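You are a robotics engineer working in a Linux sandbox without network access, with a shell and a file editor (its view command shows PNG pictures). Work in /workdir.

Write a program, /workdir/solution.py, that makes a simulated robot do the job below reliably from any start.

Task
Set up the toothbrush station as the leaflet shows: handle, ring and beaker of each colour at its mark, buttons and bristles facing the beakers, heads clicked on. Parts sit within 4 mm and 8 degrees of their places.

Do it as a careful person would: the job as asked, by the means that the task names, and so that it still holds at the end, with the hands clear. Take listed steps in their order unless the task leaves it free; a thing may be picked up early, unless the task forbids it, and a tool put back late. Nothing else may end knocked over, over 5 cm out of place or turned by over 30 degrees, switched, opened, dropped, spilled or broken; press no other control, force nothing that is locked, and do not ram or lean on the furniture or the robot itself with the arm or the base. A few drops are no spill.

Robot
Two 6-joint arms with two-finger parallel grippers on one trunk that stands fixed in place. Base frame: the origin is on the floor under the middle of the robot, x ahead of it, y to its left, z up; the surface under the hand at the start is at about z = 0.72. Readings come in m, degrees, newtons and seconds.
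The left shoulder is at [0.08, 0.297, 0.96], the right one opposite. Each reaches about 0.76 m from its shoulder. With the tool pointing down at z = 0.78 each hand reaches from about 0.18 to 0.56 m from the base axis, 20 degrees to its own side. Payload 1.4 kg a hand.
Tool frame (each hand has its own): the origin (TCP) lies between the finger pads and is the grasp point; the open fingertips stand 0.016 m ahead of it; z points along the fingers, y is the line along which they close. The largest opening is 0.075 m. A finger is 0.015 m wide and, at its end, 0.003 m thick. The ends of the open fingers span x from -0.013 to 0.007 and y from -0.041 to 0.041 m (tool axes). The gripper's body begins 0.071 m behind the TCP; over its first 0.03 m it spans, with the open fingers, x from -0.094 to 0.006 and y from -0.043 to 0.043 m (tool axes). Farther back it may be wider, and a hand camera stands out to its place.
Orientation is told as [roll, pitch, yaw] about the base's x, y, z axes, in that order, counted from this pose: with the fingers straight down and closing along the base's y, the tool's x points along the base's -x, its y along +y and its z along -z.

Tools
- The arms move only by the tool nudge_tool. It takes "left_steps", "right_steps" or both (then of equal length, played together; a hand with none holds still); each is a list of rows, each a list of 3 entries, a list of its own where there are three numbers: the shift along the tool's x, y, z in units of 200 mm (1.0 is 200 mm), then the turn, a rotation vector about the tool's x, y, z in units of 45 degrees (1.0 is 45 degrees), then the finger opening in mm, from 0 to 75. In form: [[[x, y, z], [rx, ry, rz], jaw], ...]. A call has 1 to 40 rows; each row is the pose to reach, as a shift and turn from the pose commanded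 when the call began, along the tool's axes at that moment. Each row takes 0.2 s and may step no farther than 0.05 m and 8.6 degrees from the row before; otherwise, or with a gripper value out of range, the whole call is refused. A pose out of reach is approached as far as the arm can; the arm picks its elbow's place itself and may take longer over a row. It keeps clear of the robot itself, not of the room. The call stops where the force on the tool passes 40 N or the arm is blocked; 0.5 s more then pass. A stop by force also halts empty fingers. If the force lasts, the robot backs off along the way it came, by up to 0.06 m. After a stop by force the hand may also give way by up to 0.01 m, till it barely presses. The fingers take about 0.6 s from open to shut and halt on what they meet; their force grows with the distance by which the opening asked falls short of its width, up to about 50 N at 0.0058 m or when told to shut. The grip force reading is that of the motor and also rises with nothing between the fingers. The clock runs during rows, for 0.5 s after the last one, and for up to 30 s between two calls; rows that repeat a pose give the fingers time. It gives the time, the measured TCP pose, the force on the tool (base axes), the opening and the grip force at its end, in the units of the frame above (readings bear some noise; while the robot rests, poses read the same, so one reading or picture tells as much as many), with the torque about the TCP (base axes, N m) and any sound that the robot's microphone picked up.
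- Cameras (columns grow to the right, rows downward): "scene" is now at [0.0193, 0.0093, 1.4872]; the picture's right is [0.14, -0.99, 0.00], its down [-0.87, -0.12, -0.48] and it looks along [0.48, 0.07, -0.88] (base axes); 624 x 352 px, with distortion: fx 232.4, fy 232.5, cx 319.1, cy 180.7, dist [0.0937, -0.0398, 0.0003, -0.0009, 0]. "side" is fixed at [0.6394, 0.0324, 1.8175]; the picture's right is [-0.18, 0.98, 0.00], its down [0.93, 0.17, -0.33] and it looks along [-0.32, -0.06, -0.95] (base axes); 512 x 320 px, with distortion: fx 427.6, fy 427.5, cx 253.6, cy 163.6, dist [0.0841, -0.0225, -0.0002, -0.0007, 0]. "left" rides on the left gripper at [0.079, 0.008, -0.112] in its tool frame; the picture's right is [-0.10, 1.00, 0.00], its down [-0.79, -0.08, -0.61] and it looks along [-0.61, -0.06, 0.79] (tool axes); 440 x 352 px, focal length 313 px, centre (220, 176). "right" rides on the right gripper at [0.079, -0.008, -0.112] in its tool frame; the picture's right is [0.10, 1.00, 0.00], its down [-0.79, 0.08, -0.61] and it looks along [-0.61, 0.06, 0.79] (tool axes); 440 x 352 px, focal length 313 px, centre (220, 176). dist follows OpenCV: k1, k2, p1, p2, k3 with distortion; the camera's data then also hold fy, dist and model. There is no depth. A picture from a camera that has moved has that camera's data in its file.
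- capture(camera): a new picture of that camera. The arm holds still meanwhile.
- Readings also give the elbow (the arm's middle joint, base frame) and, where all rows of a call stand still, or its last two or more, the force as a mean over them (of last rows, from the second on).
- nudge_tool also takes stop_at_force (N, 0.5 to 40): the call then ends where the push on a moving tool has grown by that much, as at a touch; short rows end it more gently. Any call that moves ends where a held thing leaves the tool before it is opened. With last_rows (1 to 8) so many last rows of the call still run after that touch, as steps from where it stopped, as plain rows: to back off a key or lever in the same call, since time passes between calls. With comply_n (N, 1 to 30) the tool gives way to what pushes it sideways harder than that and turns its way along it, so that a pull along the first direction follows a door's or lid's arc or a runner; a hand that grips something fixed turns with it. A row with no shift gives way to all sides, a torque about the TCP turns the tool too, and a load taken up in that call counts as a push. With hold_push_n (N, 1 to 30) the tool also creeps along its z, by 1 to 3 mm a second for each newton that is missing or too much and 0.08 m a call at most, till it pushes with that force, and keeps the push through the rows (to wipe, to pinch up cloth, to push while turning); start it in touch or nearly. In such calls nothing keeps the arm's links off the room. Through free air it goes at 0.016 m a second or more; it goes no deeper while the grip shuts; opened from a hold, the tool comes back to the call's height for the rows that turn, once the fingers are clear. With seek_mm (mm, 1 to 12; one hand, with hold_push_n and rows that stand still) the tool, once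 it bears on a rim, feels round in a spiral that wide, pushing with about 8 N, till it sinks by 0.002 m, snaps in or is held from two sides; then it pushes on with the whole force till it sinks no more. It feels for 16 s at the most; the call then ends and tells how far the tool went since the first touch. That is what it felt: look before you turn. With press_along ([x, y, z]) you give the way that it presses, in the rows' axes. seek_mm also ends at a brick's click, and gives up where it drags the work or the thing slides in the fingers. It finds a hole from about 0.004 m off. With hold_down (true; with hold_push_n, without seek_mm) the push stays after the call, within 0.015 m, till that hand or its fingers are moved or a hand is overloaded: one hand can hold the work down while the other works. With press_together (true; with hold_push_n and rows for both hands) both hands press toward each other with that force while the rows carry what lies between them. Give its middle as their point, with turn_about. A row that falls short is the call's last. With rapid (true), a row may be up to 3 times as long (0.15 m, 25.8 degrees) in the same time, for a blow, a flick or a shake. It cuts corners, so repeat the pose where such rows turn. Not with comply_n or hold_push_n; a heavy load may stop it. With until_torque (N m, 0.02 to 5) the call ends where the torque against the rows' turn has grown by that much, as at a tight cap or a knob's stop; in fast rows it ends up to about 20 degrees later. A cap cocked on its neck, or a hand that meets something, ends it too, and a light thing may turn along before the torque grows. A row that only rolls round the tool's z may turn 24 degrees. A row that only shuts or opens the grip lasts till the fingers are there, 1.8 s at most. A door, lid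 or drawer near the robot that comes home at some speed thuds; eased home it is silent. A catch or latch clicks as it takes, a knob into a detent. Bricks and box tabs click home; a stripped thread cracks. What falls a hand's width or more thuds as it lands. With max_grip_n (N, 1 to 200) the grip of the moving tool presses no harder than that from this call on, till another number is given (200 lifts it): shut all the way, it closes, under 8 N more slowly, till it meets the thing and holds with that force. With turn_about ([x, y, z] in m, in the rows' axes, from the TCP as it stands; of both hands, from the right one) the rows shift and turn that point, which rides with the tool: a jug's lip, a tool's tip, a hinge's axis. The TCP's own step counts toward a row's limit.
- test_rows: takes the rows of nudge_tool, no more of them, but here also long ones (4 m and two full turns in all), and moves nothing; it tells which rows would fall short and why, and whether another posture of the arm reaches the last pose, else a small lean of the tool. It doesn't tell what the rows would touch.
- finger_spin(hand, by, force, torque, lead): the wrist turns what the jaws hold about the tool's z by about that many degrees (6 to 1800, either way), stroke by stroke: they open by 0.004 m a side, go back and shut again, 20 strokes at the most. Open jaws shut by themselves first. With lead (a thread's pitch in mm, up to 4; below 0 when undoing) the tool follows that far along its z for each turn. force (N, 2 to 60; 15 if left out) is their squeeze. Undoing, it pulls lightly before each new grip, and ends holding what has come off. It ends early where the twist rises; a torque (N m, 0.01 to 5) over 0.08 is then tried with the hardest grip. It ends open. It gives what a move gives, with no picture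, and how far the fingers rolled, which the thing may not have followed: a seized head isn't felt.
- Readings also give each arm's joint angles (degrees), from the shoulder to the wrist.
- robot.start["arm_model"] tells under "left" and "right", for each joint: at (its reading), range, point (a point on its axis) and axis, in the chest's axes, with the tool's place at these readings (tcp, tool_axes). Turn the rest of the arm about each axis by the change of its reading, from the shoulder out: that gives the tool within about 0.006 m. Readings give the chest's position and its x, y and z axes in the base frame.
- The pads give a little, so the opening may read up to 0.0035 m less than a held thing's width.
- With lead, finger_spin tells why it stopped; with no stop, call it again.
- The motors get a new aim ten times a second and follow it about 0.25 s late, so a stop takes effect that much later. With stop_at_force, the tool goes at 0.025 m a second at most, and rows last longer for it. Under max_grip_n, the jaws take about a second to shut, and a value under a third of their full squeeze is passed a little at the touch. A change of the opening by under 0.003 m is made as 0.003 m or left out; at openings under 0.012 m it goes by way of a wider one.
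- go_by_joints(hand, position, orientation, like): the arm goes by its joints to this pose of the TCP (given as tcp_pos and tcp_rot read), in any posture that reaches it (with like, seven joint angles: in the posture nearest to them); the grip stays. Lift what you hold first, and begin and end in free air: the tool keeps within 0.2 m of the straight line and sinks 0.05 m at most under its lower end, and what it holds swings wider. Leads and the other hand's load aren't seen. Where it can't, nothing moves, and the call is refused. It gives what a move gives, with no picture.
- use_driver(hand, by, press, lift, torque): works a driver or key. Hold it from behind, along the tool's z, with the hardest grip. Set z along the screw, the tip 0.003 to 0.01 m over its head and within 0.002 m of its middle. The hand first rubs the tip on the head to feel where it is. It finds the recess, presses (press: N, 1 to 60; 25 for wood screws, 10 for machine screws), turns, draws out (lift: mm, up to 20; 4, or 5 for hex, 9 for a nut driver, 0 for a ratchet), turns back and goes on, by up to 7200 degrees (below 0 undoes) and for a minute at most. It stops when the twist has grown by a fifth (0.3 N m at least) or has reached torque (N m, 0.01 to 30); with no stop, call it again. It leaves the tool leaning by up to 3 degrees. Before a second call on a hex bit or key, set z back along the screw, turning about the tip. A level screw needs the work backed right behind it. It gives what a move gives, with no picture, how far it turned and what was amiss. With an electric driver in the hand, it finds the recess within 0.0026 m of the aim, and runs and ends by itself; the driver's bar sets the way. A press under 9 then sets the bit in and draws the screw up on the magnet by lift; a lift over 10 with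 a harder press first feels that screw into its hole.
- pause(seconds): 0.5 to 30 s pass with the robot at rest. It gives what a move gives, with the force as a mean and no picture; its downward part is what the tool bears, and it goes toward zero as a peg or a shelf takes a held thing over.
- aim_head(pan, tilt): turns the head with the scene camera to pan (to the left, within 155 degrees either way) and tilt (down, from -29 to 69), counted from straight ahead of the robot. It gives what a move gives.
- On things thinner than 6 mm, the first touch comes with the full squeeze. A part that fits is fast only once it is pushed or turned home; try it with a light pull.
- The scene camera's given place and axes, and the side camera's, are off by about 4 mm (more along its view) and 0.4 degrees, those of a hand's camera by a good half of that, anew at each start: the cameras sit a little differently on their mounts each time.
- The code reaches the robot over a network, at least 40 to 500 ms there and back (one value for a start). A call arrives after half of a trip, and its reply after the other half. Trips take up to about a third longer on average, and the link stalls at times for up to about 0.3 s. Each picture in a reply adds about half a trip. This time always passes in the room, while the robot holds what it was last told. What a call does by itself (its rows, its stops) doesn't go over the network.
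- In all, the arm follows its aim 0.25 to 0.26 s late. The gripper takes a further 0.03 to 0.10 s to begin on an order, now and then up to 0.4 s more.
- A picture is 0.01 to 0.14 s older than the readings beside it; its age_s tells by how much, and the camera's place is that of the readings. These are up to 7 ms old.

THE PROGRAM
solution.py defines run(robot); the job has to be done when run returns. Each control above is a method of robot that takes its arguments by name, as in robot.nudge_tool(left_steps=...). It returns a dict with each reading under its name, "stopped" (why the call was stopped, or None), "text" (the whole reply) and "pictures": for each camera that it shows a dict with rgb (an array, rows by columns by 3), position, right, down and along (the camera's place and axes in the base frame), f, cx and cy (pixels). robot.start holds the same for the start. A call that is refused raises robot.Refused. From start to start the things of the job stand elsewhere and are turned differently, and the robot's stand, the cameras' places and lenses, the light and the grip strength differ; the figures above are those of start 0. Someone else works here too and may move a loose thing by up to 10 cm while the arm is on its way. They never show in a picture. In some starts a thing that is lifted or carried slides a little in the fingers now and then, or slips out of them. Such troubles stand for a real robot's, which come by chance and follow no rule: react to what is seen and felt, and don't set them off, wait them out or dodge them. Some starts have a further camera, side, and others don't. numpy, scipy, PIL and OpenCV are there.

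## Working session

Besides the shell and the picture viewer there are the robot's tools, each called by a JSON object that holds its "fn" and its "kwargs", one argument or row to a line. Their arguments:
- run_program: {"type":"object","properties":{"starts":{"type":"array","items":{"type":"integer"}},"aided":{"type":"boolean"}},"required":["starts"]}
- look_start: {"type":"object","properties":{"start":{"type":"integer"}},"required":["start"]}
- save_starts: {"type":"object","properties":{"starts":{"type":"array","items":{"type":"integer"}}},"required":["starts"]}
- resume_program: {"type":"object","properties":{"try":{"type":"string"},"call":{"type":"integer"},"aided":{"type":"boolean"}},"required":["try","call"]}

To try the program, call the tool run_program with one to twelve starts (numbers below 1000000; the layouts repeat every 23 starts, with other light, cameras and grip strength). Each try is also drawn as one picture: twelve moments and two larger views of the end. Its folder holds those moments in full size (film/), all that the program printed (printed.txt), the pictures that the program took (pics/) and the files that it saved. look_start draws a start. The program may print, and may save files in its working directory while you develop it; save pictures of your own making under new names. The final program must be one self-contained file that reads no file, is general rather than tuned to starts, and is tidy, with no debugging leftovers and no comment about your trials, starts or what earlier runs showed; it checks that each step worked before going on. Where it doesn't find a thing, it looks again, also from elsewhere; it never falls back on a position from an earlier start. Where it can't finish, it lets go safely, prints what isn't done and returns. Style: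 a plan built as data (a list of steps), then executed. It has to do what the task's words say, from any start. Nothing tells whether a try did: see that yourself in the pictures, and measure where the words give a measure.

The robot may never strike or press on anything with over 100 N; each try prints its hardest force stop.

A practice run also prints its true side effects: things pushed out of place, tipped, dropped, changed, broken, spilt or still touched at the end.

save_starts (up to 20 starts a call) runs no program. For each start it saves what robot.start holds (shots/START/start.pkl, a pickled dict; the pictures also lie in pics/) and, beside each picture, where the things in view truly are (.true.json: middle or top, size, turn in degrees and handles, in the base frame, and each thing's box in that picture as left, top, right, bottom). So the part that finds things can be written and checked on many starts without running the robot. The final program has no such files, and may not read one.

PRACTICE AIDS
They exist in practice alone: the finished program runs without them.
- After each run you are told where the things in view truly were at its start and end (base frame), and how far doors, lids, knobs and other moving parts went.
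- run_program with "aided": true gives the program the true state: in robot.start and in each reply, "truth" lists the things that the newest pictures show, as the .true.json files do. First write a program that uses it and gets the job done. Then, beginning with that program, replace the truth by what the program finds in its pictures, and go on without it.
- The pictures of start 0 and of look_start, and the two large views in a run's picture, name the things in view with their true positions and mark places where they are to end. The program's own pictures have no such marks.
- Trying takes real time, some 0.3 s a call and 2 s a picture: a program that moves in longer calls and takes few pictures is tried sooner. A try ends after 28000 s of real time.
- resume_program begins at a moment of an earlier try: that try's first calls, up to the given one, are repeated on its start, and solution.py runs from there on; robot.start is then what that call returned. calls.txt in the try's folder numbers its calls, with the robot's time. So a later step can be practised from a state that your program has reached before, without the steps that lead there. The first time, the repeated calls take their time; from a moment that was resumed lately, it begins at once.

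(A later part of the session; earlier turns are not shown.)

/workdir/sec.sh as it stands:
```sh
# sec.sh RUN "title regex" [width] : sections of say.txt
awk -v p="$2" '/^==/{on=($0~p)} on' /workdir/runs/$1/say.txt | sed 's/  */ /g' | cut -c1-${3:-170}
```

View /workdir/v/a.png

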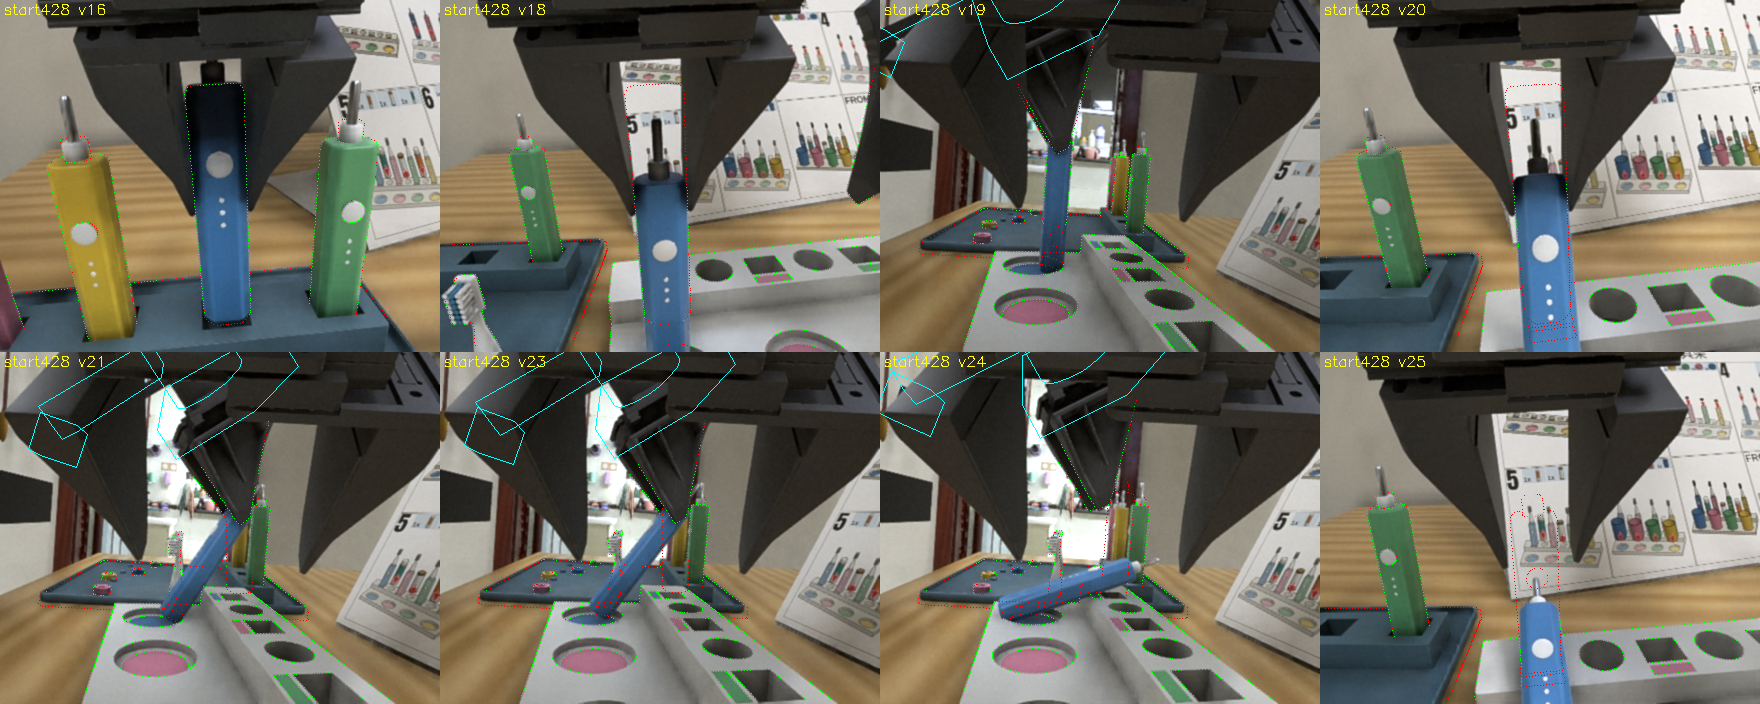

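```bash
cd /workdir && sh sec.sh 042_start404 "mint dispenser" 170 | grep -v vantage | head -16; echo; sh sec.sh 042_start415 "blue beaker" 200 | grep -v -E "vantage|above" | head -48
```

```text
== set in the mint dispenser 0 1059s
 #454 v143 R: base n201 0.75 x2 d1.5; right tray n156 0.99 x1 d0.6
 grasp 97 62 94.4590389622663 -10.0
 #456 v144 R: mint dispenser n123 0.62 x2/n101 0.19 x1 d5.4
 #459 v145 R: mint dispenser MISS n166 0.59 x6/n165 0.41 x3 d2.9
 miss [-0.1 0. -0.1] width 23.1 21.7
 #461 STOPPED stopped in row 6 (right hand): the held thing left the tool; the commanded pose is now the measured one
! set in the mint dispenser the mint dispenser slipped out of the fingers #461
== set in the mint dispenser 1 1082s
 #464 v146 R: 
 found mint dispenser [ 580. -391.3 723.6] -92 err [ 2. -1.3 -1.4]
 #466 v147 R: base n198 0.80 x2 d1.5; right tray n182 0.99 x0 d0.3
 grasp 97 68 102.61536789122053 -10.0
 #468 v148 R: mint dispenser n135 0.97 x4 d2.5
 #471 v149 R: mint dispenser n168 0.65 x10/n172 0.12 x0 d1.7
 miss [ 0.3 0.2 -0.2] width 21.8 21.7

== set in the blue beaker 0 1438s
 #631 v191 R: base n191 0.79 x0 d0.8; right tray n196 0.98 x1 d0.5
 grasp 58 40 126.97205631869626 -10.0
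 #633 v192 R: blue beaker n148 0.89 x6 d2.0
 #636 v193 R: blue beaker n184 0.74 x1 d0.5
 miss [-0.7 0. 0.6] width 52.1 52.3
 lifted lag 3.5
 #639 v194 R: blue beaker MISS n186 0.34 x7/n141 0.88 x33 d23.0
 #641 v195 L: base n326 0.77 x1 d0.9; blue handle n34 0.97 x0 d0.2; pink handle n34 0.97 x0 d0.2; green handle n44 0.89 x0 d0.2; yellow handle MISS n26 0.58 x0/n26 0.62 x0 d0.1; blue beaker MISS n19 0
 #644 v196 R: base n216 0.76 x2 d1.2; blue handle n13 0.85 x0 d0.1; pink handle n112 0.98 x0 d0.1; blue beaker MISS n141 0.41 x17/n166 0.37 x15 d8.2
 #645 v197 L: base MISS n222 0.51 x0/n221 0.50 x0 d0.2; blue handle n36 0.97 x0 d0.2; pink handle n34 0.97 x0 d0.1; green handle n26 0.73 x0 d0.1; blue beaker MISS n72 0.55 x3/n72 0.54 x0 d3.4
 #648 v198 R: base n158 0.63 x2/n159 0.64 x1 d1.2; blue handle MISS n36 0.39 x0/n36 0.42 x0 d0.4; pink handle n71 0.99 x0 d0.1; blue beaker MISS n139 0.37 x10/n154 0.36 x4 d5.9
 #650 v199 L: base MISS n287 0.56 x0/n286 0.56 x0 d0.3; blue handle n36 0.89 x0 d0.1; blue beaker MISS n71 0.41 x5/n71 0.44 x2 d5.2
 peck [0. 0.] -> [-15.1 10.7 16.8] [-1.6 0.6 17.3]
 #655 STOPPED stopped in row 9 (right hand): the arm was blocked; the commanded pose is now the measured one
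 peck [1.5 2.6] -> [-8.1 10.5 18.4] [-2.6 -1.5 13.9]
 peck [-1.5 2.6] -> [-6. 7.7 11.3] [-2.9 -1.3 17.5]
 #670 STOPPED stopped in row 2 (right hand): the arm was blocked; the commanded pose is now the measured one
 peck [ 1.5 -2.6] -> [-5.9 3.1 14.3] [ 0.2 -0.6 6.6]
 peck [-1.5 -2.6] -> [-7.3 1.7 13.4] [-1.3 -2.4 10.6]
 peck [3. 0.] -> [-2.3 2.6 12.1] [-2.2 -2.6 12.3]
 peck [-3. 0.] -> [-5.9 4.9 12. ] [-3.4 -3.9 17.1]
 #693 v200 L: base n256 0.61 x0/n255 0.61 x0 d0.5; blue handle n36 0.67 x0/n36 0.67 x0 d0.1; blue beaker n69 0.64 x3/n72 0.74 x3 d7.8
 peck [0. 5.3] -> [-4.3 10.2 9.3] [-4.7 -2.2 17.5]
 peck [ 0. -5.3] -> [-2.2 0.2 8.6] [ 0.7 2.4 10.7]
! set in the blue beaker the blue beaker does not go in #705
== set in the blue beaker 1 1637s
 #707 v201 L: base n194 0.66 x0/n194 0.66 x0 d0.7; blue handle n49 0.82 x0 d0.1; blue beaker n51 0.18 x1/n40 0.90 x7 d14.2
! set in the blue beaker the right hand fell short of its goal #709
== set in the blue beaker 2 1644s
 #711 v202 L: base n158 0.61 x2/n158 0.62 x1 d2.0; blue handle n50 0.98 x0 d0.4; pink handle n24 1.00 x0 d0.1; blue beaker MISS n41 0.22 x0/n52 0.69 x2 d8.3
! set in the blue beaker the right hand fell short of its goal #713
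== set in the blue beaker 3 1652s
 #715 v203 L: base MISS n194 0.49 x1/n194 0.48 x1 d1.3; blue handle n59 0.92 x1 d1.2; pink handle n30 0.97 x0 d0.1; blue beaker n48 0.10 x0/n45 0.84 x3 d9.7
! set in the blue beaker the right hand fell short of its goal #717
== set in the blue beaker 4 1661s
 #719 v204 L: base n210 0.66 x1/n210 0.67 x1 d1.4; blue handle n57 0.84 x0 d0.2; pink handle n21 0.71 x0 d0.1; blue beaker n50 0.72 x1 d0.8
! set in the blue beaker the right hand fell short of its goal #721
== set in the blue beaker 5 1670s
 #723 v205 L: base MISS n172 0.47 x1/n167 0.45 x1 d1.0; blue handle n42 0.86 x1 d1.1; pink handle n33 0.94 x0 d0.1; green handle MISS n24 0.58 x0/n24 0.62 x0 d0.3; blue beaker n69 0.67 x1/n71 0.79 x0 
! set in the blue beaker the right hand fell short of its goal #725
== set in the blue beaker 6 1680s
 #727 v206 L: base MISS n182 0.58 x0/n182 0.57 x0 d0.3; blue handle n32 0.91 x0 d0.5; pink handle n22 1.00 x0 d0.1; blue beaker n53 0.92 x2 d0.9
! set in the blue beaker the right hand fell short of its goal #729
```

```bash
cd /workdir && ls && wc -l src/*.py && cat mk.sh && cat src/f_cell.py
```

```text
anakin.py
anastep.py
calls.py
dev.py
devlib.py
e1.py
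e2.py
e3.py
ed.py
exp1.py
exp2.py
exp3.py
exp30.py
exp33.py
exp34.py
exp35.py
exp36.py
exp38.py
exp39.py
exp4.py
exp40.py
exp5.py
exp6.py
exp7.py
fails.py
finger.pkl
fitbase.py
heads.py
joint.py
kin.py
layouts.pkl
lefts.py
mk.sh
o0.txt
o1.txt
patch.py
pecks.py
pics
raw.py
rings.py
runs
s.sh
sec.sh
self.pkl
short.pkl
shots
showlog.py
sim.py
solution.py
src
src_021
src_023
src_027b
src_036
start0
t1.py
t10.py
t11.py
t12.py
t13.py
t14.py
t15.py
t16.py
t17.py
t18.py
t19.py
t2.py
t20.py
t21.py
t22.py
t23.py
t24.py
t25.py
t26.py
t27.py
t28.py
t29.py
t3.py
t30.py
t31.py
t32.py
t33.py
t34.py
t35.py
t36.py
t37.py
t38.py
t39.py
t4.py
t40.py
t41.py
t42.py
t43.py
t5.py
t50.py
t51.py
t52.py
t53.py
t54.py
t55.py
t56.py
t57.py
t58.py
t59.py
t6.py
t60.py
t61.py
t62.py
t63.py
t7.py
t8.py
t9.py
two.py
v
view.py
   172 src/a_geometry.py
   187 src/b_shapes.py
   162 src/c_belief.py
   329 src/d_vision.py
   313 src/e_arm.py
   289 src/f_cell.py
   531 src/g_work.py
   145 src/h_base.py
   141 src/i_plan.py
  2269 total
cd /workdir; cat src/[a-z]_*.py $1 patch.py > solution.py; python3 -c "import solution"; python3 -m pyflakes solution.py 2>/dev/null | head
# ---------------------------------------------------------------------------- the work cell

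SEARCH_X, SEARCH_Y = (180, 820), (-620, 620)
MAP_CELL = 5.
STANDING, SLIGHT = spread(sigmas(.7, 25, 6, 2.5)), spread(sigmas(.3, .3, .4, .4))

Grip = collections.namedtuple('Grip', 'width opening squeeze pad heights tilts room')
Grip.__doc__ = """The point pad (tool x and z) takes the part's axis at one of the heights, with one
of the tilts. The fingers come opened by opening beyond the part's width, and like that much room."""

Kind = collections.namedtuple('Kind', 'shape hand racked rims lean grip')
Kind.__doc__ = """hand is 0 for the left and 1 for the right, and racked the height up to which a rack
hides the part. On the way down to its seat it has to pass the rims, tipped by lean (degrees toward
x and y)."""

KINDS = {
    'handle': Kind(handle_shape, 0, 22, (24,), (-4, -4),
                   Grip(23.6, 20, 45, (-4, 4), (72, 78, 66), (34, 40, 46, 52), 6)),
    'ring': Kind(ring_shape, 0, 0, (27, 8.5), (0, 0),
                 Grip(18.2, 12, 25, (3, 14.4), (3,), (20, 28, 36, 12, 44, 4, -6, -18), 3)),
    'head': Kind(head_shape, 0, 0, (18,), (0, 0),
                 Grip(13.4, 20, 45, (-2, 7), (16,), (36, 44, 52, 28, 60), 6)),
    'dispenser': Kind(dispenser_shape, 1, 22, (24,), (0, -5),
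                      Grip(21.7, 18, 45, (-3, 7), (97,), (56, 62, 68, 74), 6)),
    'timer': Kind(timer_shape, 1, 14, (24,), (0, -5),
                  Grip(25.3, 18, 30, (-3, 8.5), (72,), (62, 68, 56, 74, 80), 6)),
    'beaker': Kind(beaker_shape, 1, 0, (6,), (0, 0),
                   Grip(52.3, 22, 25, (-5, 2), (58, 50), (40, 48, 32, 56, 24), 6)),
}


class Part(Body):
    """A part of the station; it is known once it has been found in a picture."""

    def __init__(self, belief, kind, colour, shape):
        super().__init__(belief, None, np.eye(4), np.zeros(6), shape, f'{colour} {kind}'.strip())
        self.kind, self.colour = kind, colour
        self.known, self.placed = False, False
        self.has_front = kind in ('base', 'handle', 'head')

    @property
    def sunk(self):
        """Up to this height a rack may hide the part."""
        return KINDS[self.kind].racked or -np.inf if self.kind in KINDS and not self.parent else -np.inf


def held_opposite(view, body):
    """If a body is a part in the hand opposite to the camera."""
    return isinstance(body, Part) and isinstance(body.parent, Tool) and body.parent is not view.camera.parent


class Cell:
    """The robot and what it knows of the table."""

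    def __init__(self, robot):
        self.robot, self.belief, self.attempt = robot, Belief(), 0
        self.time = 0
        self.arms = [Arm(self, 'left'), Arm(self, 'right')]
        self.base = Part(self.belief, 'base', '', base_shape())
        colours = dict(dispenser=('mint', 'orange'), timer=('sand',))
        self.parts = [Part(self.belief, name, colour, kind.shape(colour))
                      for name, kind in KINDS.items() for colour in colours.get(name, BRUSH_COLOURS)]
        self.trays = [Part(self.belief, 'tray', arm.name, tray_shape(hand))
                      for hand, arm in enumerate(self.arms)]
        self.trunk, self.snaps = trunk_solids(), 0
        self.view, self.first_view = None, None
        self.map_axes = [np.arange(*span, MAP_CELL) for span in (SEARCH_X, SEARCH_Y)]
        self.room = np.zeros([len(axis) for axis in self.map_axes])
        self.places, self.wall, self.brink = np.zeros((0, 3)), np.zeros((0, 3)), np.zeros((0, 2))

    def part(self, kind, colour):
        return next(part for part in self.parts if (part.kind, part.colour) == (kind, colour))

    def station(self):
        """The base, with the handles and beakers that show where it is when it is shaded or covered."""
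        return [self.base] + [part for part in self.parts if part.kind in ('handle', 'beaker') and part.placed]

    def waiting(self, arm):
        """The parts that this hand has still to set in."""
        return [part for part in self.parts if self.arms[KINDS[part.kind].hand] is arm and not part.placed]

    def bodies(self):
        grippers = [body for arm in self.arms for body in (arm.palm, *arm.fingers)]
        return [part for part in (self.base, *self.trays, *self.parts) if part.known] + grippers

    def cloud(self, ignore):
        """Points on everything that is known."""
        return np.concatenate([self.wall] + [carry(body.pose, body.shape.cloud)
                                             for body in self.bodies() if body not in ignore])

    def call(self, control, **arguments):
        reply = getattr(self.robot, control)(**arguments)
        for arm in self.arms:
            arm.take(reply)
        self.time = reply['time_s']
        self.snaps += 'snap' in reply['text'] or 'click' in reply['text']
        return reply

    def whim(self, count):
        """Random costs that make a repeated attempt choose other poses than the one before."""
        return np.random.default_rng(self.attempt).normal(size=count) * .6 * (self.attempt > 0)

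    # -- looking

    def fit(self, view, body, extra):
        doubt = body.doubt(view.camera) + extra
        distance = np.linalg.norm(body.pose[:3, 3] - view.camera.pose[:3, 3])
        wide = np.sqrt(np.trace(doubt[3:, 3:])) * view.focal / distance > 2.5
        peeping = held_opposite(view, body) and body.shape.high[0] < 10
        fit = view.track(body, view.search(body, doubt) if wide else np.zeros(6), doubt, 1.5 if peeping else 3.)
        fit.surprise = fit.small @ np.linalg.solve(doubt, fit.small)
        return fit

    def observe(self, view, body, leeway=None):
        """Measures a body in a picture: True if seen, False if missing, None if out of sight.

        leeway is the covariance of a motion that may have happened unnoticed.
        """
        fit = self.fit(view, body, SLIGHT)
        least = 100 if body in (self.base, *self.trays) else 12
        needed = 28 if held_opposite(view, body) and body.shape.high[0] >= 10 else 1.5 * least
        if leeway is not None and (fit.share < .7 or fit.surprise > 16):
            loose = self.fit(view, body, leeway + SLIGHT)
            gain = loose.share - fit.share
            if (loose.count >= max(needed, .6 * fit.count) and loose.share > .75
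                    and loose.surprise < 20 and (gain > .2 or fit.surprise > 16 and gain > -.03)):
                body.loosen(leeway)
                fit = loose
        if fit.count < least:
            return None
        if fit.share < .6 or fit.surprise > 40:
            return False
        self.belief.fuse(body.against(view.camera), fit.information, fit.pull)
        return True

    def is_gone(self, view, part):
        """If a picture shows the place of a part without it."""
        fit = self.fit(view, part, SLIGHT)
        return fit.count >= 12 and (fit.share < .55 or fit.surprise > 40)

    def leeway(self, part):
        """The covariance of what may happen to a part between two looks."""
        if isinstance(part, Fixture):
            return None
        if isinstance(part.parent, Tool):
            return spread(sigmas(0, 0, 0, 4)) + spread(np.array([.3 * DEG, 6 * DEG, .3 * DEG, 2, .1, 2]),
                                                       inverse(part.local))
        if part is self.base and len(self.station()) > 1:
            return spread(sigmas(.1, .5, 1.2, .2))
        if part in (self.base, *self.trays):
            return spread(sigmas(.1, 4, 8, .2))
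        return spread(sigmas(1.5, .3, .3, 1) if part.placed else sigmas(1, 12, 6, 2))

    def look(self, arm, *parts):
        """Takes a picture and measures the base and the parts; tells for each if it was seen."""
        self.view = view = arm.capture()
        if self.base.known and not arm.balanced:
            around = grid(np.arange(-160, 161, 5), np.arange(-75, 76, 5), (PLATE_TOP,))
            arm.white = arm.white * view.whiten(view.project(self.base.pose, around), .25)
            pose = self.base.pose @ motion(view.search(self.base, self.base.doubt(view.camera)))
            arm.white = arm.white * view.balance(self.base, pose)
        seen = {part: self.observe(view, part, self.leeway(part)) if part.known else None
                for part in dict.fromkeys((self.base, *parts))}
        arm.balanced |= bool(seen[self.base])
        return seen

    def detect(self, view, part, earlier=()):
        """Searches a whole picture for a part that stands on the table or on a tray.

        Earlier views help to tell it from look-alikes; they have to be from after it was last moved.
        """
        places = self.places[view.within(view.project(shift(z=part.shape.centre[2]), self.places), 0)]
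        poses, best = frame(places) @ turn(-90), (0, None)
        merit = view.promise(part, poses)
        poses, merit = poses[merit > .1], merit[merit > .1]
        for other in earlier if len(poses) else ():
            merit += .6 * other.promise(part, poses)
        for pose, promise in peaks(poses, merit, 3):
            part.restart(None, pose, STANDING)
            fit = self.fit(view, part, 0)
            pose = pose @ motion(fit.small)
            agreement = view.scores(part, pose, pose[None])[0]
            if fit.count >= 12 and fit.share > .6 and agreement > .4:
                best = max(best, (fit.share + agreement + promise, pose), key=lambda pair: pair[0])
        if best[0]:
            part.restart(None, upright(best[1]), STANDING)
            self.stand(part)
            part.known = bool(self.observe(view, part))
            view.bodies, view.maps = self.bodies(), {}
        return part.known

    def beside_tray(self, part):
        tray = self.trays[KINDS[part.kind].hand]
        return tray.known and (abs(inverse(tray.pose) @ part.pose)[:2, 3] - 4 > TRAY_HALF).any()

    def stand(self, part):
        """Takes in that a part stands upright, on the table or on its tray."""
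        pose, beside = upright(part.pose), self.beside_tray(part)
        pose[2, 3] = TABLE if beside else TABLE + TRAY_FLOOR - (part.kind == 'ring')
        part.assume(None, pose, sigmas(.7, np.inf, np.inf, 1. if beside else 2.5))

    def chart(self, view):
        """Maps the leaflet at the back, the places before it, the free room round them and the near brink."""
        wood = np.float32(likeness(view.rgb, 'wood') > .4)
        view.paint(wood, self.base.pose, Solid(None, box(*np.c_[self.base.shape.low - 8,
                                                                self.base.shape.high + 8])), 1)
        bare = pick_pixels(wood, view.project(np.eye(4), grid(*self.map_axes, (TABLE,))))
        bare = cv2.medianBlur(np.uint8(bare > .5).reshape(self.room.shape), 3)
        xs, ys = self.map_axes
        farthest = (bare * xs[:, None]).max(0)
        self.wall = np.array([(x + 10, y, z) for x, y in zip(farthest[::2], ys[::2])
                              for z in TABLE + np.arange(0, 300, 15) if x > 500]).reshape(-1, 3)
        self.places = grid(xs, ys, (TABLE + 4,))[((xs[:, None] < farthest + 20) | (farthest <= 500)).ravel()]
        self.brink = np.c_[median_filter(np.where(bare, xs[:, None], xs[-1]).min(0), 25), ys]
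        free = bare | (xs[:, None] < np.median(self.brink[:, 0]) + 15)
        self.room = MAP_CELL * (cv2.distanceTransform(free, cv2.DIST_L2, 5)
                                - cv2.distanceTransform(1 - free, cv2.DIST_L2, 5))
        self.first_view = view.frozen()

    def room_at(self, points):
        cells = (points[..., :2] - [SEARCH_X[0], SEARCH_Y[0]]) / MAP_CELL
        return pick_pixels(self.room, cells[..., ::-1], cv2.BORDER_REPLICATE)

    # -- searching

    def overview(self, pan=0., tilt=60.):
        """Finds the base roughly with the head's camera, and charts the table."""
        for arm in self.arms:
            arm.park()
        self.call('aim_head', pan=pan, tilt=tilt)
        picture = self.robot.capture(camera='scene')['pictures']['scene']
        view = View(picture, Fixture(self.belief, None, picture_pose(picture)), WHITE, [])
        places = grid(np.arange(240, 700, 10), np.arange(-300, 300, 10), (TABLE,))
        view.whiten(view.project(np.eye(4), places[(places[:, 0] > 330) & (places[:, 0] < 600)]), .06)
        poses = (frame(places)[:, None] @ turn(np.arange(0, 360, 8))).reshape(-1, 4, 4)
        self.base.known = False
        for pose, _ in peaks(poses, view.promise(self.base, poses), 1):
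            self.base.restart(None, pose, spread(sigmas(.1, 5, 8, .5)))
            pose = pose @ motion(view.search(self.base, self.base.doubt(None)))
            self.base.restart(None, frame((*pose[:2, 3], TABLE)) @ turn(heading(pose)),
                              spread(sigmas(.1, 3, 7, .5)))
            self.base.known = True
            view.balance(self.base, self.base.pose)
            self.chart(view)
        return view

    def view_from_above(self, arm, point, swing=0., distance=340.):
        """Brings a hand's camera high over a point; swing turns it off the arm's own bearing."""
        outward = np.degrees(np.arctan2(point[1] - SHOULDER[1] * arm.side, point[0] - SHOULDER[0]))
        return arm.visit(arm.vantages(
            np.array([point]), (distance, distance + 40), (45, 55, 65, 75, 85),
            lambda bearing, far, elevation: abs(wrap(bearing - outward - swing)) / 40
            + abs(elevation - 55) / 30 + far / 100, self.bodies()))

    def measure_base(self, arm, swings):
        """Looks at the base and at the hand's own fingers, which calibrates that arm."""
        seen = False
        for swing in swings:
            if self.view_from_above(arm, self.base.pose[:3, 3], swing * arm.side, 320.):
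                look = self.look(arm, *self.station(), *arm.fingers)
                seen |= any(look[body] for body in self.station())
        return seen

    def search(self, arm, parts, spots, earlier=()):
        """Looks at one spot after another till all of the parts are found."""
        for x, y in spots:
            if all(part.known for part in parts):
                break
            if self.view_from_above(arm, np.array([x, y, TABLE + 30])):
                self.look(arm, *parts)
                for part in parts:
                    if not part.known:
                        self.detect(self.view, part, earlier)
                earlier += (self.view.frozen(),)
        return all(part.known for part in parts)

    def measure_tray(self, hand):
        """Places a tray by the parts in its rack, then measures it with all that lies on it."""
        arm, tray = self.arms[hand], self.trays[hand]
        parts = self.waiting(arm)
        racked = [part.pose[:2, 3] for part in parts if part.kind in ('handle', 'dispenser')]
        tray.restart(None, shift(*np.mean(racked, 0), TABLE) @ turn(-90) @ shift(0, -RACK_Y[hand]),
                     spread(sigmas(.5, 2, 5, 2)))
        tray.known = True
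        if self.view_from_above(arm, carry(tray.pose, np.array([[0., -70, 0]]))[0]):
            tray.known = self.look(arm, tray, *parts)[tray] is not False
        for part in parts:
            if part.known and self.beside_tray(part):
                self.stand(part)
```

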